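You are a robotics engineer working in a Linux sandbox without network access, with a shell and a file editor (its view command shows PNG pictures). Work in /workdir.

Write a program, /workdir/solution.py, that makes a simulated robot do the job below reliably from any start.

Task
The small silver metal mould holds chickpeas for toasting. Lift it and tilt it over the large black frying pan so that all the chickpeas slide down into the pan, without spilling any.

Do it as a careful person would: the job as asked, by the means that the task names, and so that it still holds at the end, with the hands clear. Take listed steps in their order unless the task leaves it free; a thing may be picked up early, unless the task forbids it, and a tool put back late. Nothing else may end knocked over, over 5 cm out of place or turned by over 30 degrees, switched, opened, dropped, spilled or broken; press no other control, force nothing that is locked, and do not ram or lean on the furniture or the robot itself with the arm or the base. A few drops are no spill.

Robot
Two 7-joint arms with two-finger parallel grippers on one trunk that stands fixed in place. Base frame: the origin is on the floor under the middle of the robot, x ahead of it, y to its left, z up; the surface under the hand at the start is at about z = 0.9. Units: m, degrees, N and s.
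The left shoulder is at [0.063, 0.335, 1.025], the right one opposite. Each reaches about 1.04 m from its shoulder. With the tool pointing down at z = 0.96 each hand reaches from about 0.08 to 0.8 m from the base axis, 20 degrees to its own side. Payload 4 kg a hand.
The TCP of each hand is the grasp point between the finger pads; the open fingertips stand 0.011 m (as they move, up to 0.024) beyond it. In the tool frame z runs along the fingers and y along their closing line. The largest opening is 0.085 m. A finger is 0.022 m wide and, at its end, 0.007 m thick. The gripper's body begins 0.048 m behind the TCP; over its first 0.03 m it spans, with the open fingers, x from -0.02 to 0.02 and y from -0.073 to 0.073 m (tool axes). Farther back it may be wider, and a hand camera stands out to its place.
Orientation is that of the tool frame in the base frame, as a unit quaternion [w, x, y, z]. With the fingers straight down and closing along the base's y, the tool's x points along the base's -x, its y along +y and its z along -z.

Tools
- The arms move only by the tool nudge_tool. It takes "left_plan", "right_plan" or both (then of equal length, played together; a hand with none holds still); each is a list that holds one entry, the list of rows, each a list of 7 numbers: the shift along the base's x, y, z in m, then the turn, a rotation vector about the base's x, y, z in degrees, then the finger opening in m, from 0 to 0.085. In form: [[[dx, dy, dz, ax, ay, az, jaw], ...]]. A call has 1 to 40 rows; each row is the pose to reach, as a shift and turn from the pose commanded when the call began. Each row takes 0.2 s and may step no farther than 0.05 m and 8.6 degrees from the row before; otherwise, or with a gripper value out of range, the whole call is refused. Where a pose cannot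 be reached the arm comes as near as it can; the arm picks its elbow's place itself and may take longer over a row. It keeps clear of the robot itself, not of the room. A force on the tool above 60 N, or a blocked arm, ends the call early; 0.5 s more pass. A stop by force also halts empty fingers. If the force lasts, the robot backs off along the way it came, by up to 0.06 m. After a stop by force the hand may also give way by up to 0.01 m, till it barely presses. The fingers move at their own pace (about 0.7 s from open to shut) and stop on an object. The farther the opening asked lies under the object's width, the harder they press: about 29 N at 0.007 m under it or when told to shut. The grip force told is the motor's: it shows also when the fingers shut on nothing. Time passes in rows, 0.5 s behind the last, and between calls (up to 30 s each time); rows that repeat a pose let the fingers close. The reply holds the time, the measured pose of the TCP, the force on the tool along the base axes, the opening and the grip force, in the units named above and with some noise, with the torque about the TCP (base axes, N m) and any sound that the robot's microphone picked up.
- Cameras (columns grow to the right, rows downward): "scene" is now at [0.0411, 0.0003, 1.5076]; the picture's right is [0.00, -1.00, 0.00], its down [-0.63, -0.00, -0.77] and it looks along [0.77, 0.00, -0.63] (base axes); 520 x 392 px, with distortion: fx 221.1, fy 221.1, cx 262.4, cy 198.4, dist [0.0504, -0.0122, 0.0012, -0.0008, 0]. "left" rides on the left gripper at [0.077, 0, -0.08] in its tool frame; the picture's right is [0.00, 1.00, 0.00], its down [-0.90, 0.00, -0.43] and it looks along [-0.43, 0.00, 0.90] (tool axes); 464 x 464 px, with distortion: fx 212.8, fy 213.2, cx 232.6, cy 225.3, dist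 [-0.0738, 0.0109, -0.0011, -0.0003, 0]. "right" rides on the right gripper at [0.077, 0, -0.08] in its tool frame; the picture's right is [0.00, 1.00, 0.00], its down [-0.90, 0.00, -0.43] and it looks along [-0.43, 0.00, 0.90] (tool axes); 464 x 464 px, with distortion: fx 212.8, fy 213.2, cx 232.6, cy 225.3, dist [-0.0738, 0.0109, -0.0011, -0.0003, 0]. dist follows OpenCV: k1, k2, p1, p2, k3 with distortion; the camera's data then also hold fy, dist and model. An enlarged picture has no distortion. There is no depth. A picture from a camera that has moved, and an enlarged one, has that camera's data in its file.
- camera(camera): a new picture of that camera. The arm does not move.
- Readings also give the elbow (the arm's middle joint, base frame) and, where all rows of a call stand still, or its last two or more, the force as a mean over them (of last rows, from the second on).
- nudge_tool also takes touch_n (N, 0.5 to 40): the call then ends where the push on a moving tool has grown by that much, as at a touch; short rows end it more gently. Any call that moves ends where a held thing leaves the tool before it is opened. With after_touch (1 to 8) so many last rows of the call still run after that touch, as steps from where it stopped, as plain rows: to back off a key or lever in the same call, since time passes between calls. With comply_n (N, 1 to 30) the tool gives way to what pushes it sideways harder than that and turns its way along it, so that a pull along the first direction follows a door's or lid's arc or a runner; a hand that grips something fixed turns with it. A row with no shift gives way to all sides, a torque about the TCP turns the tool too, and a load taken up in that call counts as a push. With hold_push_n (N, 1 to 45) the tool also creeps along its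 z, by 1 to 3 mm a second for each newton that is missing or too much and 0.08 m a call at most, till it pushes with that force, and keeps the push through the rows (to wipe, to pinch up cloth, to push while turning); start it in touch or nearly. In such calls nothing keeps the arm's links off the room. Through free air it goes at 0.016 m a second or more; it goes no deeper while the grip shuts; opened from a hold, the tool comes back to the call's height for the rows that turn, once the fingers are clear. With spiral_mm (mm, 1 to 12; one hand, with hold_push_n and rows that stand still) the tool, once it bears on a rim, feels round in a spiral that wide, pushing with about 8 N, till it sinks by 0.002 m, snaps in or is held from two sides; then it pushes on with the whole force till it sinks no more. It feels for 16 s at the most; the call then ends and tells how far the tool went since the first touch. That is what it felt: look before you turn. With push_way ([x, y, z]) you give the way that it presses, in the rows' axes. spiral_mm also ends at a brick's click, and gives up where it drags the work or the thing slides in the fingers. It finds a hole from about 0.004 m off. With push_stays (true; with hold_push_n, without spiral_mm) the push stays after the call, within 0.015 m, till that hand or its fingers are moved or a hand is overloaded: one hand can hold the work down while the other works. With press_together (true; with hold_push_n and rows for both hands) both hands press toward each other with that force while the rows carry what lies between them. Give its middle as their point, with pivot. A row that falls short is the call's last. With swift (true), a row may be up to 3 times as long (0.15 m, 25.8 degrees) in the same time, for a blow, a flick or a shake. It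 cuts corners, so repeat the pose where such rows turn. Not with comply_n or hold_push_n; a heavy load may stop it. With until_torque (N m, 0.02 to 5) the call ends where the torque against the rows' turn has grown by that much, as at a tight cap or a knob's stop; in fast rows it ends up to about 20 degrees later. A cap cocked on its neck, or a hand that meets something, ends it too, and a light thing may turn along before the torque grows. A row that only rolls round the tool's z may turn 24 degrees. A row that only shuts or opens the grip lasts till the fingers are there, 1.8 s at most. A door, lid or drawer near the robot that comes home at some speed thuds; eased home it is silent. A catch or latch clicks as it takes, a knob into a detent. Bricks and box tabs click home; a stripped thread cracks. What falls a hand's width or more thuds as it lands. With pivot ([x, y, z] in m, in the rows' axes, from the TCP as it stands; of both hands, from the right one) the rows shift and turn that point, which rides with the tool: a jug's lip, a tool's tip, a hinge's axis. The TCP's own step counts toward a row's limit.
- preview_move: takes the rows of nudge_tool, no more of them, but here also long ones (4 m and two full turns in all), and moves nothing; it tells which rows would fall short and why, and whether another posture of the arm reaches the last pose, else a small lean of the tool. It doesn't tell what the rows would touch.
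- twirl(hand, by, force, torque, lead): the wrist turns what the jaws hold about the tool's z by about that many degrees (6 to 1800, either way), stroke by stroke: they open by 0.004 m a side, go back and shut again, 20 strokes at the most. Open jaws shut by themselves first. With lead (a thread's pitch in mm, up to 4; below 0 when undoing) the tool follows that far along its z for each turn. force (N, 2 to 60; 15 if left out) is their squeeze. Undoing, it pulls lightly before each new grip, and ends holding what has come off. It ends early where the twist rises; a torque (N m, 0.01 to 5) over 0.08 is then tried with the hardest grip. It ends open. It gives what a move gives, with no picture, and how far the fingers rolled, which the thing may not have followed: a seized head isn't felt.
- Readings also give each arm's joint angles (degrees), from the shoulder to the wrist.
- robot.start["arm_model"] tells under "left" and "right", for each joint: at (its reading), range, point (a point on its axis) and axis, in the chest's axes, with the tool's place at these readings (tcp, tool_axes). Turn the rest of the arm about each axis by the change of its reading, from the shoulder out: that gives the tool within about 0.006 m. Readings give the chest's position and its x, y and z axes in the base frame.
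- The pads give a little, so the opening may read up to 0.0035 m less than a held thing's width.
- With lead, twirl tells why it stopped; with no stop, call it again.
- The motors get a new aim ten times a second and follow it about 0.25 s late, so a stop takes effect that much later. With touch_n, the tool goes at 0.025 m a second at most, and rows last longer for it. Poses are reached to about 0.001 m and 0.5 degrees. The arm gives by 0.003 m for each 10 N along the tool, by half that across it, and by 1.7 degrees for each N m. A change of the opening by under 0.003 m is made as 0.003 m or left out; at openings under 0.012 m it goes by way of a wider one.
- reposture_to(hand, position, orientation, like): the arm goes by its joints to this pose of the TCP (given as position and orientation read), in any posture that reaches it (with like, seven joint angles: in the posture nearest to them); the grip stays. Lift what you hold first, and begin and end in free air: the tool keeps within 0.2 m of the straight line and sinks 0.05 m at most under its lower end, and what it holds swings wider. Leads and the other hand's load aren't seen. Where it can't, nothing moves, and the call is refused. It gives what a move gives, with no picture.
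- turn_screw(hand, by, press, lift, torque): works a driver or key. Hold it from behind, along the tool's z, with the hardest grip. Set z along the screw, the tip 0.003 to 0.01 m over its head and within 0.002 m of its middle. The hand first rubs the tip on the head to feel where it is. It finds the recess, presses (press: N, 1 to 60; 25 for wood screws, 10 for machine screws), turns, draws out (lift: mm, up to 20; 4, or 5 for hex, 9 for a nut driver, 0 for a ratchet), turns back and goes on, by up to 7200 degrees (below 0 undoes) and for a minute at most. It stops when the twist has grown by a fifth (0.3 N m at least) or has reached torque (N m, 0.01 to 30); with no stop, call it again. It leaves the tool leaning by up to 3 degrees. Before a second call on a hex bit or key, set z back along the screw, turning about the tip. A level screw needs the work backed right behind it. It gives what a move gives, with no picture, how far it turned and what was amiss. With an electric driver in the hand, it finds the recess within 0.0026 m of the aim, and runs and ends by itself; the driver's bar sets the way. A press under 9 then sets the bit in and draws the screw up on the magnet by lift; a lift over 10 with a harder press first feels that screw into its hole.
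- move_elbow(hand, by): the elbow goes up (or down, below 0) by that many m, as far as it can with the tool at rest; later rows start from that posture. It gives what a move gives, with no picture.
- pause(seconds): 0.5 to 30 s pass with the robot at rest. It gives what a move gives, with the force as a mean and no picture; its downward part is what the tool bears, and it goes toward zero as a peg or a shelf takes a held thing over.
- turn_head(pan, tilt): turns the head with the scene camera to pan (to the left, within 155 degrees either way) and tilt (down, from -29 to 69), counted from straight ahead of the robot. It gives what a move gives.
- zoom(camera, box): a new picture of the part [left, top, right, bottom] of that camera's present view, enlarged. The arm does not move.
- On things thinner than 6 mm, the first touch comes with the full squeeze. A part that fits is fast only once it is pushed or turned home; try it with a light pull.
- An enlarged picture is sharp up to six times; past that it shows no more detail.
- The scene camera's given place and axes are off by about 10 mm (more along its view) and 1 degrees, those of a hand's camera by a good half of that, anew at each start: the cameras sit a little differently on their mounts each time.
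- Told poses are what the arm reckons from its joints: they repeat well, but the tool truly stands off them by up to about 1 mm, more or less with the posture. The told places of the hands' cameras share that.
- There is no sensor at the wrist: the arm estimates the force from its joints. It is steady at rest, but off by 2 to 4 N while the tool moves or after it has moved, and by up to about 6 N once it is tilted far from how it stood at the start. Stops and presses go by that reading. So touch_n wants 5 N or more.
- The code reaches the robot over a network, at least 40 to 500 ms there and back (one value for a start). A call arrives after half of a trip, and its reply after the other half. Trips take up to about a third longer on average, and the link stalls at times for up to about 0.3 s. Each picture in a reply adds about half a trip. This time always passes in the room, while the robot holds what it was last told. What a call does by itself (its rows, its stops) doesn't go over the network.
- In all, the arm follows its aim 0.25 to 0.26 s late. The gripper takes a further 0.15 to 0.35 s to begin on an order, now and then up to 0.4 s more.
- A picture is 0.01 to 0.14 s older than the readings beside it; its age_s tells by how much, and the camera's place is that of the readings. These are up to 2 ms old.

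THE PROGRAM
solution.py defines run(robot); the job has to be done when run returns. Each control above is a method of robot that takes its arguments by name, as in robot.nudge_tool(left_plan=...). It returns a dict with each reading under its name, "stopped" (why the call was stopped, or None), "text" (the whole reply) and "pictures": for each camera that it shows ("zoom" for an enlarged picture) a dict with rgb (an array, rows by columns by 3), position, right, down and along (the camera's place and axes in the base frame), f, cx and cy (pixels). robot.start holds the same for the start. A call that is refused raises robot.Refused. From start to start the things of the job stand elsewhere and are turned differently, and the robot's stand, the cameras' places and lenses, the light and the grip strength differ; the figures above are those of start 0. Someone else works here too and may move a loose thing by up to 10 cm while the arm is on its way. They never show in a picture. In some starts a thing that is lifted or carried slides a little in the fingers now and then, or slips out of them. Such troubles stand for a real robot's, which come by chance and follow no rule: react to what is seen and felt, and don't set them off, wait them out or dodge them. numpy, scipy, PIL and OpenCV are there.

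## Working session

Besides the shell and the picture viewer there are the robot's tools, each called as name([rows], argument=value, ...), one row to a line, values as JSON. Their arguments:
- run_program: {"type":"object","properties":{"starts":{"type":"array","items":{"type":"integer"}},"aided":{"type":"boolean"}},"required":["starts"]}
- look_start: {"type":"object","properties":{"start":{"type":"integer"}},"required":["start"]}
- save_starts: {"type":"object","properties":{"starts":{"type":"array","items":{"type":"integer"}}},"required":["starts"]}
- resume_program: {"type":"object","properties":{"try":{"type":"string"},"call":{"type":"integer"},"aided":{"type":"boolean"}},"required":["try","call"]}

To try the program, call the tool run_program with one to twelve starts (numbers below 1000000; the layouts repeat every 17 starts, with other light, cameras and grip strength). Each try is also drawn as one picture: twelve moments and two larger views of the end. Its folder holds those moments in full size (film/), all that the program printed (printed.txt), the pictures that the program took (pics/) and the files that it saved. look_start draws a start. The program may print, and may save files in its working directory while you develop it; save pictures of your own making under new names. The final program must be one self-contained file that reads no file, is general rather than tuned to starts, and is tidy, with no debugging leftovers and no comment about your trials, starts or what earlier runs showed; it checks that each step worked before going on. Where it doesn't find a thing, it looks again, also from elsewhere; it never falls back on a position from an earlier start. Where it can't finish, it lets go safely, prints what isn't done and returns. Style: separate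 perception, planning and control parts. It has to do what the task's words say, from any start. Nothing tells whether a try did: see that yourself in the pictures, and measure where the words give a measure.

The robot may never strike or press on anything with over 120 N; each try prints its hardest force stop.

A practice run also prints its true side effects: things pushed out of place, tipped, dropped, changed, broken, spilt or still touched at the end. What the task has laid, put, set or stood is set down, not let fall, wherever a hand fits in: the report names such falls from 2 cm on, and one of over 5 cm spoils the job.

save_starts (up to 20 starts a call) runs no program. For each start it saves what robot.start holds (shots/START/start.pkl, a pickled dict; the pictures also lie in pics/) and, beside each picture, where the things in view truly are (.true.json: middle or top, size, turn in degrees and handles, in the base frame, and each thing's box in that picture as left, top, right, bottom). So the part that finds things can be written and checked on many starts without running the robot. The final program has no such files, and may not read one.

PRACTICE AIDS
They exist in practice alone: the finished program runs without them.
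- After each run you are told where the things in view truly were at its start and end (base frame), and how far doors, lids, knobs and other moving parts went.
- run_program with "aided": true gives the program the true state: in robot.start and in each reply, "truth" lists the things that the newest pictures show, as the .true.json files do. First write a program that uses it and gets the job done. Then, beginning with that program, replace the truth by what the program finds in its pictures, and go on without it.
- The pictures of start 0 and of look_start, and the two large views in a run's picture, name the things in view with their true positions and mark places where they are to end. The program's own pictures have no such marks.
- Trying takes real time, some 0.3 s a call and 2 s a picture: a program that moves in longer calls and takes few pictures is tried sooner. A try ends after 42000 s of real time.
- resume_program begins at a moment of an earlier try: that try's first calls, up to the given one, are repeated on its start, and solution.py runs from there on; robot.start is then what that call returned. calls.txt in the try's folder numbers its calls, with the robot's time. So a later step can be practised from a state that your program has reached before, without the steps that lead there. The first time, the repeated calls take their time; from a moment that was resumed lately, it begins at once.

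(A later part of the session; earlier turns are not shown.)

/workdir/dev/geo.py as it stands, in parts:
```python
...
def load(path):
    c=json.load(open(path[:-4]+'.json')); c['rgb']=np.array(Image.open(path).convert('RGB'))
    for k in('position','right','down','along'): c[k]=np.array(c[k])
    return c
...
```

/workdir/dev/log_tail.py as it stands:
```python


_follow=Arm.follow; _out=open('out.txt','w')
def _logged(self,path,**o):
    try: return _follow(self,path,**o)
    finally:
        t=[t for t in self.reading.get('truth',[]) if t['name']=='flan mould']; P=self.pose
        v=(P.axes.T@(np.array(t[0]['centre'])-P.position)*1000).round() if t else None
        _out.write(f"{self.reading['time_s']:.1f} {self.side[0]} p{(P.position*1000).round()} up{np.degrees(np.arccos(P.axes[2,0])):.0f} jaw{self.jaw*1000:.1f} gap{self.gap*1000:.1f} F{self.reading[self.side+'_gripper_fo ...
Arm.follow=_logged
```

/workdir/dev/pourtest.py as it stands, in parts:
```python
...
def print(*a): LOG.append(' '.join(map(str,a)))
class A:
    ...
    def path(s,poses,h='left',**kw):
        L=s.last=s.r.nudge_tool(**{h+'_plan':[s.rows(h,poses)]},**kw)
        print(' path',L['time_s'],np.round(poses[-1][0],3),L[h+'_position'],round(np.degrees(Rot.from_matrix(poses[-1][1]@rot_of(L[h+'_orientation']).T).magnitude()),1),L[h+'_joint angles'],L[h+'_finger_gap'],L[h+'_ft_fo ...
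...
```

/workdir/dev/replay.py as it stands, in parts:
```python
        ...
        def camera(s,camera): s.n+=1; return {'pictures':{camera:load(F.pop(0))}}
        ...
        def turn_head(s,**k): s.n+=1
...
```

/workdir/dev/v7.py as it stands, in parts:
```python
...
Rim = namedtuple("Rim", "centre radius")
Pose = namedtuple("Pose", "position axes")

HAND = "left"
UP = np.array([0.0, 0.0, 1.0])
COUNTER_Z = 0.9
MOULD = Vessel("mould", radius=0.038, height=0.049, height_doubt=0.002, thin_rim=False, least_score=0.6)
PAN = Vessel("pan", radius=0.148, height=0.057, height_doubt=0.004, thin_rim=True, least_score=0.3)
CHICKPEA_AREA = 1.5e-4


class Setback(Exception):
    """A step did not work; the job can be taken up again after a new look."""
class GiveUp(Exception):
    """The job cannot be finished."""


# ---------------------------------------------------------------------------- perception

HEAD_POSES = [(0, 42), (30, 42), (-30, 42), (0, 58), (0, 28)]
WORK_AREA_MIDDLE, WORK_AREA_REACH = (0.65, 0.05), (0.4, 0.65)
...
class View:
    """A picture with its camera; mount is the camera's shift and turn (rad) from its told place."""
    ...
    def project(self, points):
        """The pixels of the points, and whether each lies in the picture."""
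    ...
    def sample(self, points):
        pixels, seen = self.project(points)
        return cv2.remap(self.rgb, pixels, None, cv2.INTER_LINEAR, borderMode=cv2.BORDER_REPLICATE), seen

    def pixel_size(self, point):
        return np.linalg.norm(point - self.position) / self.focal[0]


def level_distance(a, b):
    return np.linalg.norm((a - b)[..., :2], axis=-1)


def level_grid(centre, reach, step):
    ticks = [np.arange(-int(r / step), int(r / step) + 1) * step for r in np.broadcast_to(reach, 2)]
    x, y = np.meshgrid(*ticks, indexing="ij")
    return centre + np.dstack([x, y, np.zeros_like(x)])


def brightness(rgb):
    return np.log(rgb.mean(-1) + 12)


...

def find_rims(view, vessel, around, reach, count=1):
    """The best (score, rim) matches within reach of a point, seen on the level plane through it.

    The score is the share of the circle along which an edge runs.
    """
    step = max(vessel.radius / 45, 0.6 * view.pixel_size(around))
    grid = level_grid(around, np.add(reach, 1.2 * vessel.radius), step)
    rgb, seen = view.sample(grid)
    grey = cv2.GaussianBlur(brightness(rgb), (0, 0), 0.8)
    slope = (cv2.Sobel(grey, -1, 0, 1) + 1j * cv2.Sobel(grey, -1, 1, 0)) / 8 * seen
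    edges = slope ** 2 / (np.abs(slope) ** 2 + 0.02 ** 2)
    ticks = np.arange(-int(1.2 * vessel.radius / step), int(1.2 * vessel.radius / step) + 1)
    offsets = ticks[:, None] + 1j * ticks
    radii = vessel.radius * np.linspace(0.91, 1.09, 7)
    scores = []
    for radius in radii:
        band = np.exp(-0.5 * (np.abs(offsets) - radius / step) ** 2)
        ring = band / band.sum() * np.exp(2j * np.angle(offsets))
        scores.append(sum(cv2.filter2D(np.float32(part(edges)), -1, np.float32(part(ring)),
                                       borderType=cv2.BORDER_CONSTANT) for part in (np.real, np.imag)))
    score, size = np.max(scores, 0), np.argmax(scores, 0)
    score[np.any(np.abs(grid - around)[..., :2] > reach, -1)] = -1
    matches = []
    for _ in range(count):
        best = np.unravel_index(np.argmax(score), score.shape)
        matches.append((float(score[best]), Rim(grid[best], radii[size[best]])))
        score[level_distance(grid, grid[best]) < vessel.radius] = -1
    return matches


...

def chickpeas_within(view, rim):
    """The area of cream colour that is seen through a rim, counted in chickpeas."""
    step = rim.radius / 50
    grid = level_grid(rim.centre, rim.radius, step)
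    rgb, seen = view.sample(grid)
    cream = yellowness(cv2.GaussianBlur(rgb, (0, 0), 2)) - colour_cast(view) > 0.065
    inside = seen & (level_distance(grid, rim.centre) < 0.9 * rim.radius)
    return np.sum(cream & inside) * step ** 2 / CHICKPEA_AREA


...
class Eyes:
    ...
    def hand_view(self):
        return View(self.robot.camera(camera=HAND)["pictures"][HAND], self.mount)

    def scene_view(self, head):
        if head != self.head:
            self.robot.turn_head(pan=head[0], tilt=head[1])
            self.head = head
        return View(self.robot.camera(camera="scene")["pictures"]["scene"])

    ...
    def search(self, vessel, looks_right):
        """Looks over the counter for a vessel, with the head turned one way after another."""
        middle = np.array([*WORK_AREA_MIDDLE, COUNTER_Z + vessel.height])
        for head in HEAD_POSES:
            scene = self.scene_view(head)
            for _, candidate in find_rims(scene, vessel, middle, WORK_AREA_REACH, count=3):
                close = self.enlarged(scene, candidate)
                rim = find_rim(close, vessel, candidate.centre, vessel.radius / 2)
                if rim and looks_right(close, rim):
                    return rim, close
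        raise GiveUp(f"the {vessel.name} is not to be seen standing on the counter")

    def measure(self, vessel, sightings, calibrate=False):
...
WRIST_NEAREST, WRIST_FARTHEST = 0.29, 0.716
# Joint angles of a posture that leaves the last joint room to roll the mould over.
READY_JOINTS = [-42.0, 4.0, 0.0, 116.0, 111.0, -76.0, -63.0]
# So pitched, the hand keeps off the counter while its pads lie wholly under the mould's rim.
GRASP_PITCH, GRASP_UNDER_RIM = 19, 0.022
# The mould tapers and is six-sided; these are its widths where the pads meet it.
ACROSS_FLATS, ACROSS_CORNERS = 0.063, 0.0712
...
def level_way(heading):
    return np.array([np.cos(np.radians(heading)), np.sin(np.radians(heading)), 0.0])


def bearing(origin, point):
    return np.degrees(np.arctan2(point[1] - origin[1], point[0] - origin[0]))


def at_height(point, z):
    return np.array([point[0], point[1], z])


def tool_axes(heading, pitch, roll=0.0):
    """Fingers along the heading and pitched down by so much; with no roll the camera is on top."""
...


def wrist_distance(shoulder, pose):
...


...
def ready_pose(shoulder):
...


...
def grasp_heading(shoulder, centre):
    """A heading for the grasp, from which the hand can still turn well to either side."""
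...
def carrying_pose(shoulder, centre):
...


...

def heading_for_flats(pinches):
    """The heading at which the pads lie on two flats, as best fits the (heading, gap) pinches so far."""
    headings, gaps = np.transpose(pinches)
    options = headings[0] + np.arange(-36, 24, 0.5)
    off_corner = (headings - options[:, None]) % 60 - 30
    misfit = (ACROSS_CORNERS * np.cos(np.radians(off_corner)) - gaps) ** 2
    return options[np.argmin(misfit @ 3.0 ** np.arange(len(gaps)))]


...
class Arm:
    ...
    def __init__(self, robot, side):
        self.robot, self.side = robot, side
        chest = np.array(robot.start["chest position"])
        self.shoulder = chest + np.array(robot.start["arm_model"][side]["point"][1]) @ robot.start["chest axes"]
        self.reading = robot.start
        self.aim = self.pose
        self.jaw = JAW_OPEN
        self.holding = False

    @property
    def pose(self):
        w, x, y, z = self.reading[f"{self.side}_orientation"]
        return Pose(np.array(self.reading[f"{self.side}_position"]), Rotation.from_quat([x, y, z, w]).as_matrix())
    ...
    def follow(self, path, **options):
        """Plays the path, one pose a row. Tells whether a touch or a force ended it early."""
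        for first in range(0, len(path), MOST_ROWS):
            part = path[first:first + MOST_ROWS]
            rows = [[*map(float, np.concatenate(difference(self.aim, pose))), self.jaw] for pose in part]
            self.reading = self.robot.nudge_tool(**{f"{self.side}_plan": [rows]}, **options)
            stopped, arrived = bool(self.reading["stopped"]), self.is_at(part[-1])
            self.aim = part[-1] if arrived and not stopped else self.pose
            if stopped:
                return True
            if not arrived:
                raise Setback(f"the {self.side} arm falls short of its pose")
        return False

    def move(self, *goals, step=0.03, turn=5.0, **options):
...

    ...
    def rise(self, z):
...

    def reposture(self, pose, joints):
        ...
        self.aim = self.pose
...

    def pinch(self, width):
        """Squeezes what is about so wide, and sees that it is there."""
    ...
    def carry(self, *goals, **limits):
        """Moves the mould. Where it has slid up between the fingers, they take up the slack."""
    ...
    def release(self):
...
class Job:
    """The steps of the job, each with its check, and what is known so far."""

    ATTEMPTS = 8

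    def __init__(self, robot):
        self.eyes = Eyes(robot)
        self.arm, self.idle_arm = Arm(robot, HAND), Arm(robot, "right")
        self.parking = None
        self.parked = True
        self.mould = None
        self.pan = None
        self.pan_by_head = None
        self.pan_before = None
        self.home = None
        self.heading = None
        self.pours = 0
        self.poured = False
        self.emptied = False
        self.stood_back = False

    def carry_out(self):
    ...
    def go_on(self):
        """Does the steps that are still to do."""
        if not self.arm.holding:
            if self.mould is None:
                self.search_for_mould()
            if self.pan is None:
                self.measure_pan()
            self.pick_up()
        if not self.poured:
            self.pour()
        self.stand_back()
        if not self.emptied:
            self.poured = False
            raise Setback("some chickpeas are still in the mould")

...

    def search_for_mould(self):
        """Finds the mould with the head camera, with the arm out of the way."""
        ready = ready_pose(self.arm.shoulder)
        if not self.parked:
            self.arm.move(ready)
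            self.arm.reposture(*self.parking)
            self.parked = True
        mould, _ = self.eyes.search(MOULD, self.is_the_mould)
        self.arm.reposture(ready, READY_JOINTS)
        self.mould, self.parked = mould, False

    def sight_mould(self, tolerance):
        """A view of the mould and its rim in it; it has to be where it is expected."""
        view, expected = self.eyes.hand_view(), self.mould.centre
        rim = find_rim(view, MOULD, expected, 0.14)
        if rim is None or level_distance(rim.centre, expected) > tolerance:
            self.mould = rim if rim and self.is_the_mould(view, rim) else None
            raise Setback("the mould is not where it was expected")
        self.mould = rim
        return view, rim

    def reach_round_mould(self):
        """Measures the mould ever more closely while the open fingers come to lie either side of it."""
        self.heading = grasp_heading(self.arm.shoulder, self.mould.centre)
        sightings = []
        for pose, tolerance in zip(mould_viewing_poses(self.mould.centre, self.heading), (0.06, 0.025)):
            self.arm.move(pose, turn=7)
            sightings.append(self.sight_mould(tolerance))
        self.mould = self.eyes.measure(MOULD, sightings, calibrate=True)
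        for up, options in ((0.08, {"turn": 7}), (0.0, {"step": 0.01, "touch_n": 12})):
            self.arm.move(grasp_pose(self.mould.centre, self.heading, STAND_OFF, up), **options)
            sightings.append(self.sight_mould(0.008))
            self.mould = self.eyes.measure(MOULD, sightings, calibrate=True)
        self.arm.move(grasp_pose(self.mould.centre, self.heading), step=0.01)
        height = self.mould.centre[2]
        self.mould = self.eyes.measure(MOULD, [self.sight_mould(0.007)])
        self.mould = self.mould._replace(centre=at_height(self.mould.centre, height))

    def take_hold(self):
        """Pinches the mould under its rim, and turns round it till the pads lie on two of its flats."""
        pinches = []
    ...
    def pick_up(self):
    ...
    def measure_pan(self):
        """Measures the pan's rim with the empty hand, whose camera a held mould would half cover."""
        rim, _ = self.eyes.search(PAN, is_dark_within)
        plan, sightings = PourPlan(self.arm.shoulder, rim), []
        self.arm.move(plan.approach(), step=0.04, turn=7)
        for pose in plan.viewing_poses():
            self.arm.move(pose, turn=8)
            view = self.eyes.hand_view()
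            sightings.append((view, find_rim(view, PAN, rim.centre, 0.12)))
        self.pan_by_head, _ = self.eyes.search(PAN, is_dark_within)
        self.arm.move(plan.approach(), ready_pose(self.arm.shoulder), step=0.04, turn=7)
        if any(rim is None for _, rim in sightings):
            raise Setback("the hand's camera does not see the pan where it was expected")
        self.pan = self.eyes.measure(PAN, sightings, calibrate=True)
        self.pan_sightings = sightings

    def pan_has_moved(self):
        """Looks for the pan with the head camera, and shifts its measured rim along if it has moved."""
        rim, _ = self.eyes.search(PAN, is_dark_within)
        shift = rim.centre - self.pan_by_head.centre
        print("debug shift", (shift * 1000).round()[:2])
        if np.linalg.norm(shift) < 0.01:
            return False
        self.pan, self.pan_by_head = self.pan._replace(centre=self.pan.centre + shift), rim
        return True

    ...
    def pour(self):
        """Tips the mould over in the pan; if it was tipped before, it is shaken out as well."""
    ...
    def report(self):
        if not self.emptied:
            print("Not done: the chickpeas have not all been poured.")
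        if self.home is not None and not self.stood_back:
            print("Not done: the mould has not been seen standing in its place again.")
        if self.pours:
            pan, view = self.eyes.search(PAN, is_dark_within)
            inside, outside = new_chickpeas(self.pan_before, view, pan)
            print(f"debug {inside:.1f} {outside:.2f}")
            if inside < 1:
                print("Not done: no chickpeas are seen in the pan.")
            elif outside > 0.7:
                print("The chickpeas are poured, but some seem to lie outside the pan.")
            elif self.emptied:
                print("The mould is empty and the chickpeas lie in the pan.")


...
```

View /tmp/a.png

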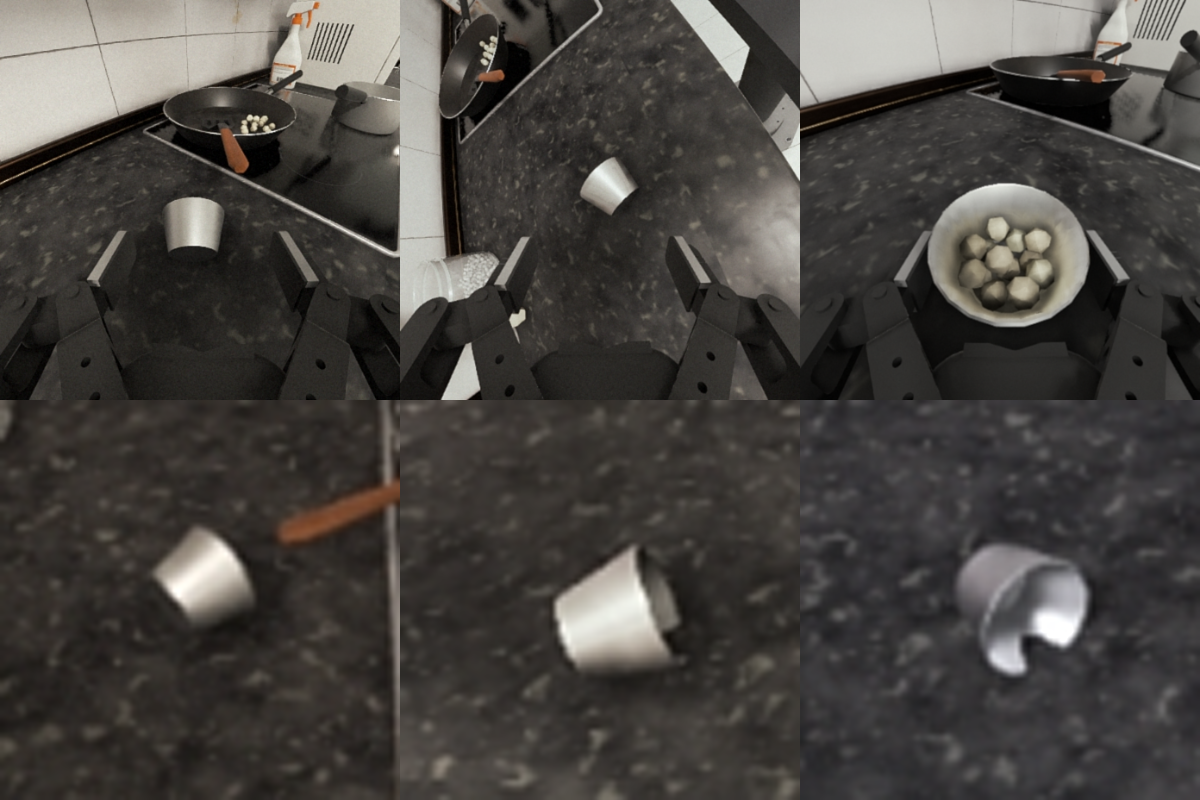

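```bash
cd /workdir && cat > dev/fallen.py <<'E'
MOULD_BASE_RADIUS, LYING_TILT, LYING_HEIGHT = 0.024, 82, 0.029
Fallen = namedtuple("Fallen", "centre heading tilt")


def mould_outline(heading, tilt):
    """Points of the rim and the base about the mould's middle, its mouth tilted towards the heading."""
    angles = np.linspace(0, 2 * np.pi, 32, endpoint=False)
    rings = [np.column_stack([radius * np.cos(angles), radius * np.sin(angles), np.full(32, side * MOULD.height / 2)])
             for radius, side in ((MOULD.radius, 1), (MOULD_BASE_RADIUS, -1))]
    return Rotation.from_euler("ZY", [heading, tilt], degrees=True).apply(np.vstack(rings))


def slopes(image):
    blurred = cv2.GaussianBlur(image, (0, 0), 1)
    return np.array([cv2.Sobel(blurred, -1, 0, 1), cv2.Sobel(blurred, -1, 1, 0)]) / 8


def match_outline(view, around, reach, all_=False):
    """The best (score, place) for the mould standing, lying on its side or upside down near a point.

    The score is the share of its outline along which bright metal meets the darker counter.
    """
    around = at_height(around, COUNTER_Z + LYING_HEIGHT)
    step = max(0.001, 0.6 * view.pixel_size(around))
    half = int(0.08 / step)
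    grid = level_grid(around, reach + 0.08, step)
    rgb, seen = view.sample(grid)
    slope = slopes(brightness(rgb)) * seen
    edges = np.float32(slope / np.sqrt(np.sum(slope ** 2, 0) + 0.04 ** 2))
    sight = (around - view.position) / (around - view.position)[2]
    matches = []
    for heading, tilt in [(0, 0), (0, 180)] + [(heading, LYING_TILT) for heading in range(0, 360, 5)]:
        points = mould_outline(heading, tilt)
        points[:, 2] = np.maximum(points[:, 2] + (LYING_HEIGHT if tilt == LYING_TILT else MOULD.height / 2), 0) - LYING_HEIGHT
        corners = (points - points[:, 2:] * sight)[:, 1::-1] / step + half
        shape = np.zeros((2 * half + 1,) * 2, np.float32)
        cv2.fillConvexPoly(shape, cv2.convexHull(np.int32(np.round(corners))), 1)
        outline = slopes(shape)
        score = sum(cv2.filter2D(edge, -1, part) for edge, part in zip(edges, outline / np.hypot(*outline).sum()))
        score[level_distance(grid, around) > reach] = -1
        best = np.unravel_index(np.argmax(score), score.shape)
        matches.append((float(score[best]), Fallen(grid[best], heading, tilt)))
    if all_: return matches
    return max(matches, key=lambda match: match[0])
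E
cat > dev/t14.py <<'E'
import sys,glob,time
sys.dont_write_bytecode=True
exec(open('/workdir/dev/v7.py').read()); exec(open('/workdir/dev/fallen.py').read())
sys.path.insert(0,'/workdir/dev'); from geo import load
ims=[]
for run,s,P,names in (('027',11,(.642,.113,.929),['061_left','069_scene','070_zoom']),('027',22,(.525,.31,.929),['091_left','096_left','104_scene','105_zoom']),('027',31,(.577,.124,.929),['067_scene','068_zoom']),('027',5,(.497,.347,.929),['007_scene','008_zoom']),('024',36,(.535,-.015,.929),['048_zoom'])):
    P=np.array(P)
    for n in names:
        try: v=View(load(f'/workdir/runs/{run}_start{s}/pics/{n}.png'))
        except Exception as e: print(s,n,'missing'); continue
        t=time.time(); M=match_outline(v,P+[.02,.02,0],.2 if 'scene' in n else .06,True); sc,f=max(M,key=lambda m:m[0])
        print(s,n,'%.2f'%sc,((f.centre-P)*1000).round(),f.heading,f.tilt,'up %.2f down %.2f lying %.2f'%(M[0][0],M[1][0],max(m[0] for m in M[2:])),'other dir %.2f'%max(m[0] for m in M[2:] if abs((m[1].heading-f.heading+180)%360-180)>40),'%.1fs'%(time.time()-t))
        px=v.project(f.centre+mould_outline(f.heading,f.tilt))[0]; c=px.mean(0); w=np.ptp(px,axis=0).max()*.9
        A=np.array([[130/w,0,130-130/w*c[0]],[0,130/w,130-130/w*c[1]]]); im=cv2.warpAffine(v.rgb,A,(260,260)).astype(np.uint8)[...,::-1].copy()
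        for p in px: cv2.circle(im,tuple(np.int32(A@np.r_[p,1])),1,(0,0,255),-1)
        ims.append(im)
while len(ims)%6: ims.append(ims[0]*0)
cv2.imwrite('/tmp/a.png',np.vstack([np.hstack(ims[i:i+6]) for i in range(0,len(ims),6)]))
E
python dev/t14.py
```

```text
11 061_left 0.77 [  6. -14.   0.] 310 82 up 0.67 down 0.54 lying 0.77 other dir 0.71 0.8s
11 069_scene 0.90 [29.  9.  0.] 305 82 up 0.52 down 0.65 lying 0.90 other dir 0.72 0.5s
11 070_zoom 0.79 [23.  8.  0.] 310 82 up 0.36 down 0.37 lying 0.79 other dir 0.47 0.8s
22 091_left 0.76 [ 3. -6.  0.] 300 82 up 0.50 down 0.51 lying 0.76 other dir 0.71 0.8s
22 096_left 0.88 [10. -3.  0.] 295 82 up 0.48 down 0.49 lying 0.88 other dir 0.67 0.8s
22 104_scene 0.59 [-11. -11.   0.] 300 82 up 0.54 down 0.40 lying 0.59 other dir 0.54 0.7s
22 105_zoom 0.50 [-13. -13.   0.] 300 82 up 0.39 down 0.33 lying 0.50 other dir 0.43 0.8s
31 067_scene 0.78 [ 7. -2.  0.] 220 82 up 0.70 down 0.55 lying 0.78 other dir 0.76 0.7s
31 068_zoom 0.00 [-39.  10.   0.] 0 0 up 0.00 down 0.00 lying 0.00 other dir 0.00 0.8s
5 007_scene 0.80 [16. 16.  0.] 170 82 up 0.74 down 0.61 lying 0.80 other dir 0.80 0.6s
5 008_zoom 0.67 [-5.  7.  0.] 35 82 up 0.66 down 0.45 lying 0.67 other dir 0.64 0.8s
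36 048_zoom 0.63 [ 45. -21.   0.] 145 82 up 0.50 down 0.39 lying 0.63 other dir 0.52 0.8s
```

View /tmp/a.png

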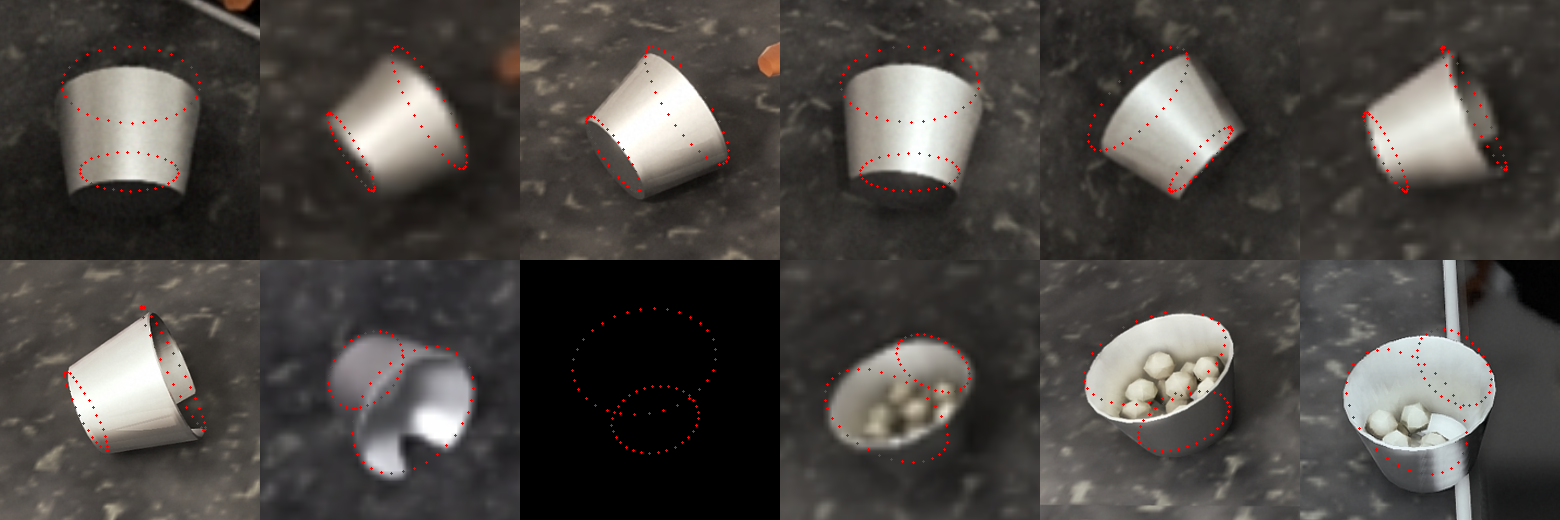

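```bash
cd /workdir && cp dev/v7.py dev/v8.py && python - <<'E'
p='dev/v8.py'; s=open(p).read()
def rep(a,b):
    global s
    assert s.count(a)==1,(s.count(a),a)
    s=s.replace(a,b)
def cut(a,b,new):
    global s
    i=s.index(a); j=s.index(b,i); s=s[:i]+new+s[j:]
rep('''Pose = namedtuple("Pose", "position axes")
''','''Pose = namedtuple("Pose", "position axes")
Lie = namedtuple("Lie", "middle heading tilt")
''')
rep('''CHICKPEA_AREA = 1.5e-4
''','''MOULD_BASE_RADIUS = 0.026
# On its side, the mould's axis leans so far from upright, and its middle lies so high.
LYING_TILT, LYING_Z = 82, COUNTER_Z + 0.029
CHICKPEA_AREA = 1.5e-4
''')
rep('''def chickpeas_within(view, rim):''','''def mould_outline(heading, tilt):
    """Points of rim and base about the mould's middle, with its mouth tilted towards the heading."""
    angles = np.linspace(0, 2 * np.pi, 32, endpoint=False)
    ring = np.column_stack([np.cos(angles), np.sin(angles), np.zeros_like(angles)])
    half = MOULD.height / 2 * UP
    turn = Rotation.from_euler("ZY", [heading, tilt], degrees=True)
    return turn.apply(np.vstack([MOULD.radius * ring + half, MOULD_BASE_RADIUS * ring - half]))


def find_fallen_mould(view, around, reach):
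    """How the mould lies near a point, on its side or upside down, or None.

    It is known by the share of its outline along which bright metal meets the darker counter.
    """
    around = at_height(around, LYING_Z)
    step = max(0.001, 0.6 * view.pixel_size(around))
    half = int(0.08 / step)
    grid = level_grid(around, reach + half * step, step)
    rgb, seen = view.sample(grid)
    slope = slopes(brightness(rgb)) * seen
    edges = slope / np.sqrt(np.abs(slope) ** 2 + 0.04 ** 2)
    matches = []
    for heading, tilt in [(0, 180)] + [(heading, LYING_TILT) for heading in range(0, 360, 4)]:
        rays = around + mould_outline(heading, tilt) - view.position
        shadow = view.position + rays * (LYING_Z - view.position[2]) / rays[:, 2:] - around
        shape = np.zeros((2 * half + 1,) * 2, np.float32)
        cv2.fillConvexPoly(shape, cv2.convexHull(np.int32(np.round(shadow[:, 1::-1] / step)) + half), 1)
        outline = slopes(shape)
        score = correlate(edges, outline / np.abs(outline).sum())
        score[level_distance(grid, around) > reach] = -1
        best = np.unravel_index(np.argmax(score), score.shape)
        matches.append((score[best], Lie(grid[best], heading, tilt)))
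    score, lie = max(matches, key=lambda match: match[0])
    print(f"debug fallen {score:.2f} {(lie.middle * 1000).round()} {lie.heading} {lie.tilt} down {matches[0][0]:.2f}")
    return lie if score > 0.45 else None


def chickpeas_within(view, rim):''')
rep('''def find_rims(view''','''def slopes(image):
    """The picture's gradient, as complex numbers."""
    blurred = cv2.GaussianBlur(image, (0, 0), 0.8)
    return (cv2.Sobel(blurred, -1, 0, 1) + 1j * cv2.Sobel(blurred, -1, 1, 0)) / 8


def correlate(field, pattern):
    """How well a complex pattern agrees with a complex field, at each of its places."""
    return sum(cv2.filter2D(np.float32(part(field)), -1, np.float32(part(pattern)), borderType=cv2.BORDER_CONSTANT)
               for part in (np.real, np.imag))


def find_rims(view''')
rep('''    grey = cv2.GaussianBlur(brightness(rgb), (0, 0), 0.8)
    slope = (cv2.Sobel(grey, -1, 0, 1) + 1j * cv2.Sobel(grey, -1, 1, 0)) / 8 * seen
''','''    slope = slopes(brightness(rgb)) * seen
''')
cut('''        ring = band / band.sum()''','''    score, size =''','''        scores.append(correlate(edges, band / band.sum() * np.exp(2j * np.angle(offsets))))
''')
rep('''def at_height(point, z):
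    return np.array([point[0], point[1], z])


''','')
rep('''def level_grid(''','''def at_height(point, z):
    return np.array([point[0], point[1], z])


def level_grid(''')
rep('''        raise GiveUp(f"the {vessel.name} is not to be seen standing on the counter")
''','''        raise NotSeen(f"the {vessel.name} is not to be seen on the counter")

    def search_fallen(self, around):
        """Where a fallen mould lies near a point, or None."""
        for head in HEAD_POSES:
            lie = find_fallen_mould(self.scene_view(head), around, 0.2)
            if lie:
                return lie.middle
        raise NotSeen("the mould is not to be seen on the counter")
''')
rep('''    """The job cannot be finished."""
''','''    """The job cannot be finished."""


class NotSeen(GiveUp):
    """A thing is not to be seen, however the head is turned."""
''')
rep('''def heading_for_flats(''','''def overhead_pose(shoulder, point):
    """A pose with the hand's camera straight above the point."""
    axes = tool_axes(grasp_heading(shoulder, point), 58)
    return Pose(point + 0.21 * UP - axes @ HAND_CAMERA, axes)


def overhand_poses(shoulder, lie):
    """The way down to a hold from above, from which a quarter turn of the hand brings the mould's mouth up.

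    The first pose is in free air near the robot. The hand leans back where it would not reach otherwise.
    """
    ahead = bearing(shoulder, lie.middle)
    nominal = tool_axes(lie.heading if lie.tilt == LYING_TILT else ahead + 180, GRASP_PITCH + LYING_TILT)
    for lean in range(0, 25, 4):
        axes = Rotation.from_rotvec(lean * level_way(ahead - 90), degrees=True).as_matrix() @ nominal
        hold = lie.middle + 0.003 * UP
        poses = [Pose(point, axes) for point in (shoulder + 0.33 * level_way(ahead) + 0.08 * UP, hold - 0.075 * axes[:, 2], hold)]
        if wrist_distance(shoulder, poses[1]) < WRIST_FARTHEST:
            return poses
    raise GiveUp("the mould has fallen out of reach")


def heading_for_flats(''')
rep('''GRASP_PITCH, GRASP_UNDER_RIM = 19''','''GRASP_PITCH, GRASP_UNDER_RIM = 19''')
rep('''READY_JOINTS = [-42.0, 4.0, 0.0, 116.0, 111.0, -76.0, -63.0]
''','''READY_JOINTS = [-42.0, 4.0, 0.0, 116.0, 111.0, -76.0, -63.0]
OVERHAND_JOINTS = [20.0, 5.0, 0.0, 90.0, 0.0, 85.0, 0.0]
HAND_CAMERA = np.array([0.077, 0.0, -0.08])
''')
rep('''        self.holding = False

    @property
    def pose''','''        self.holding = False
        self.last_held_at = None

    @property
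    def pose''')
rep('''            stopped, arrived =''','''            if self.holding:
                self.last_held_at = self.pose.position
            stopped, arrived =''')
rep('ATTEMPTS = 8','ATTEMPTS = 12')
cut('''        if not self.arm.holding:
            if self.mould is None:''','''        if not self.poured:
            self.pour()''','''        if not self.arm.holding and self.mould is None:
            self.search_for_mould()
        if self.pan is None:
            self.measure_pan()
        if not self.arm.holding:
            self.pick_up()
''')
cut('    def search_for_mould(self):','    def sight_mould','''    def search_for_mould(self):
        """Finds the mould with the head camera, with the arm out of the way; a fallen one is picked up."""
        ready = ready_pose(self.arm.shoulder)
        if not self.parked:
            self.arm.move(ready)
            self.arm.reposture(*self.parking)
            self.parked = True
        try:
            standing, fallen_at = self.eyes.search(MOULD, self.is_the_mould)[0], None
        except NotSeen:
            if self.arm.last_held_at is None:
                raise
            standing, fallen_at = None, self.eyes.search_fallen(self.arm.last_held_at)
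        self.arm.reposture(ready, READY_JOINTS)
        self.mould, self.parked = standing, False
        if standing is None:
            self.pick_up_fallen(fallen_at)

    def pick_up_fallen(self, place):
        """Takes a fallen mould from above and gives it a quarter turn; an upturned one needs this twice."""
        print("The mould has fallen over; picking it up.")
        self.spilt, self.poured = self.spilt or not self.poured, True
        ready = ready_pose(self.arm.shoulder)
        self.arm.move(overhead_pose(self.arm.shoulder, place), turn=7)
        lie = find_fallen_mould(self.eyes.hand_view(), place, 0.08)
        if lie is None:
            raise Setback("the hand's camera does not see the fallen mould")
        turning, above, hold = overhand_poses(self.arm.shoulder, lie)
        self.arm.move(ready, turn=7)
        self.arm.reposture(turning, OVERHAND_JOINTS)
        try:
            self.arm.move(Pose(at_height(above.position, above.position[2] + 0.03), above.axes), above)
            self.arm.move(hold, step=0.01, touch_n=10)
            self.arm.pinch(ACROSS_FLATS)
        finally:
            if not self.arm.holding:
                self.arm.release()
            self.arm.move(above, turning, step=0.025)
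            self.arm.reposture(ready, READY_JOINTS)
        self.arm.carry(ready)

''')
rep('''        self.poured = False
        self.emptied = False
''','''        self.poured = False
        self.spilt = False
        self.emptied = False
''')
rep('''        if self.home is not None and not self.stood_back:''','''        if self.spilt:
            print("Not done: the mould fell over before it was poured.")
        if self.home is not None and not self.stood_back:''')
rep('''        self.pan_sightings = sightings
''','')
rep('''        print("debug shift", (shift * 1000).round()[:2])
''','')
open(p,'w').write(s)
E
cat > dev/tip_tail.py <<'E'

# practice harness: after the pour the empty mould is let go over the counter in some tilted pose
_sb=Job.stand_back
def _tip(self):
    if getattr(self,'tipped',False): return _sb(self)
    self.tipped=True; arm=self.arm
    k=int(abs(self.eyes.robot.start['left_position'][0]*1e4+self.eyes.robot.start['right_position'][1]*1e4))
    h=grasp_heading(arm.shoulder,self.home)
    arm.carry(carrying_pose(arm.shoulder,self.home),turn=6)
    pitch,roll,z=MODES[k%len(MODES)]
    print('harness',pitch,roll,z)
    arm.carry(Pose(at_height(self.home,1.06),tool_axes(h,pitch,roll/2)),Pose(at_height(self.home,1.06),tool_axes(h,pitch,roll)),Pose(at_height(self.home,z),tool_axes(h,pitch,roll)),turn=8)
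    arm.release(); arm.rise(1.06); arm.move(Pose(at_height(self.home,1.08),tool_axes(h,pitch,roll/2)),carrying_pose(arm.shoulder,self.home),turn=8)
    raise Setback('harness')
Job.stand_back=_tip
MODES=[(60,0,.96),(35,90,.985),(20,175,.995),(45,60,.98),(25,140,.995)]
_ff=Job.pick_up_fallen
def _f(self,place):
    r=self.eyes.robot.camera(camera='scene'); r=self.eyes.robot.turn_head(pan=0,tilt=42); self.eyes.head=(0,42)
    print('truth',[(np.round(t['centre'],3).tolist(),t['tilt'],t['yaw']) for t in r.get('truth',[]) if t['name']=='flan mould'])
    _ff(self,place)
Job.pick_up_fallen=_f
E
cat dev/v8.py dev/log_tail.py dev/tip_tail.py > solution.py; python -c "import ast;ast.parse(open('solution.py').read())"; python - <<'E'
import pickle
for s in range(17):
    st=pickle.load(open(f'/workdir/shots/{s}/start.pkl','rb')); print(s,int(abs(st['left_position'][0]*1e4+st['right_position'][1]*1e4))%5,end=' | ')
E
```

```text
0 4 | 1 2 | 2 1 | 3 0 | 4 2 | 5 3 | 6 2 | 7 3 | 8 1 | 9 4 | 10 2 | 11 3 | 12 1 | 13 2 | 14 1 | 15 3 | 16 0 | 
```

```bash
cd /workdir && ls && ls dev runs | head -150 && wc -l dev/v8.py dev/log_tail.py dev/tip_tail.py solution.py
```

```text
dev
pics
runs
shots
solution.py
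start0
dev:
base.py
collect1.py
collect2.py
ends.py
fallen.py
film.py
geo.py
griptest.py
griptest2.py
hl.sh
holdtest_tail.py
kin.py
log_tail.py
log_tail2.py
logs.py
perc.py
pourtest.py
replay.py
rows8.py
sheet.py
spread.py
t1.py
t10.py
t11.py
t12.py
t13.py
t14.py
t2.py
t3.py
t4.py
t5.py
t6.py
t7.py
t8.py
t8b.py
t9.py
tip_tail.py
v1.py
v2.py
v3.py
v4.py
v5.py
v6.py
v7.py
v8.py

runs:
002_start0
003_start0
004_start1
004_start10
004_start13
004_start14
004_start2
004_start3
004_start4
004_start5
004_start6
004_start7
004_start8
004_start9
005_start10
005_start15
005_start2
005_start5
005_start6
005_start9
006_start0
006_start11
006_start2
006_start5
007_start0
007_start11
007_start2
007_start5
008_start11
008_start2
008_start5
009_start10
009_start9
010_start14
010_start2
010_start8
011_start8
012_start8
013_start8
014_start8
015_start17
015_start18
015_start19
015_start20
015_start21
015_start22
015_start23
015_start24
015_start25
015_start26
015_start27
015_start28
016_start8
017_start8
018_start8
019_start8
020_start29
020_start30
020_start31
020_start32
020_start33
020_start34
020_start35
020_start36
020_start37
020_start38
020_start39
020_start40
021_start11
021_start2
021_start20
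021_start22
021_start33
021_start36
022_start11
022_start17
022_start18
022_start2
022_start20
022_start22
022_start31
022_start33
022_start35
022_start36
022_start37
022_start5
023_start11
023_start17
023_start18
023_start2
023_start20
023_start22
023_start31
023_start33
023_start35
023_start36
023_start40
023_start5
024_start11
024_start14
024_start2
024_start20
  886 dev/v8.py
   10 dev/log_tail.py
   22 dev/tip_tail.py
  918 solution.py
 1836 total
```

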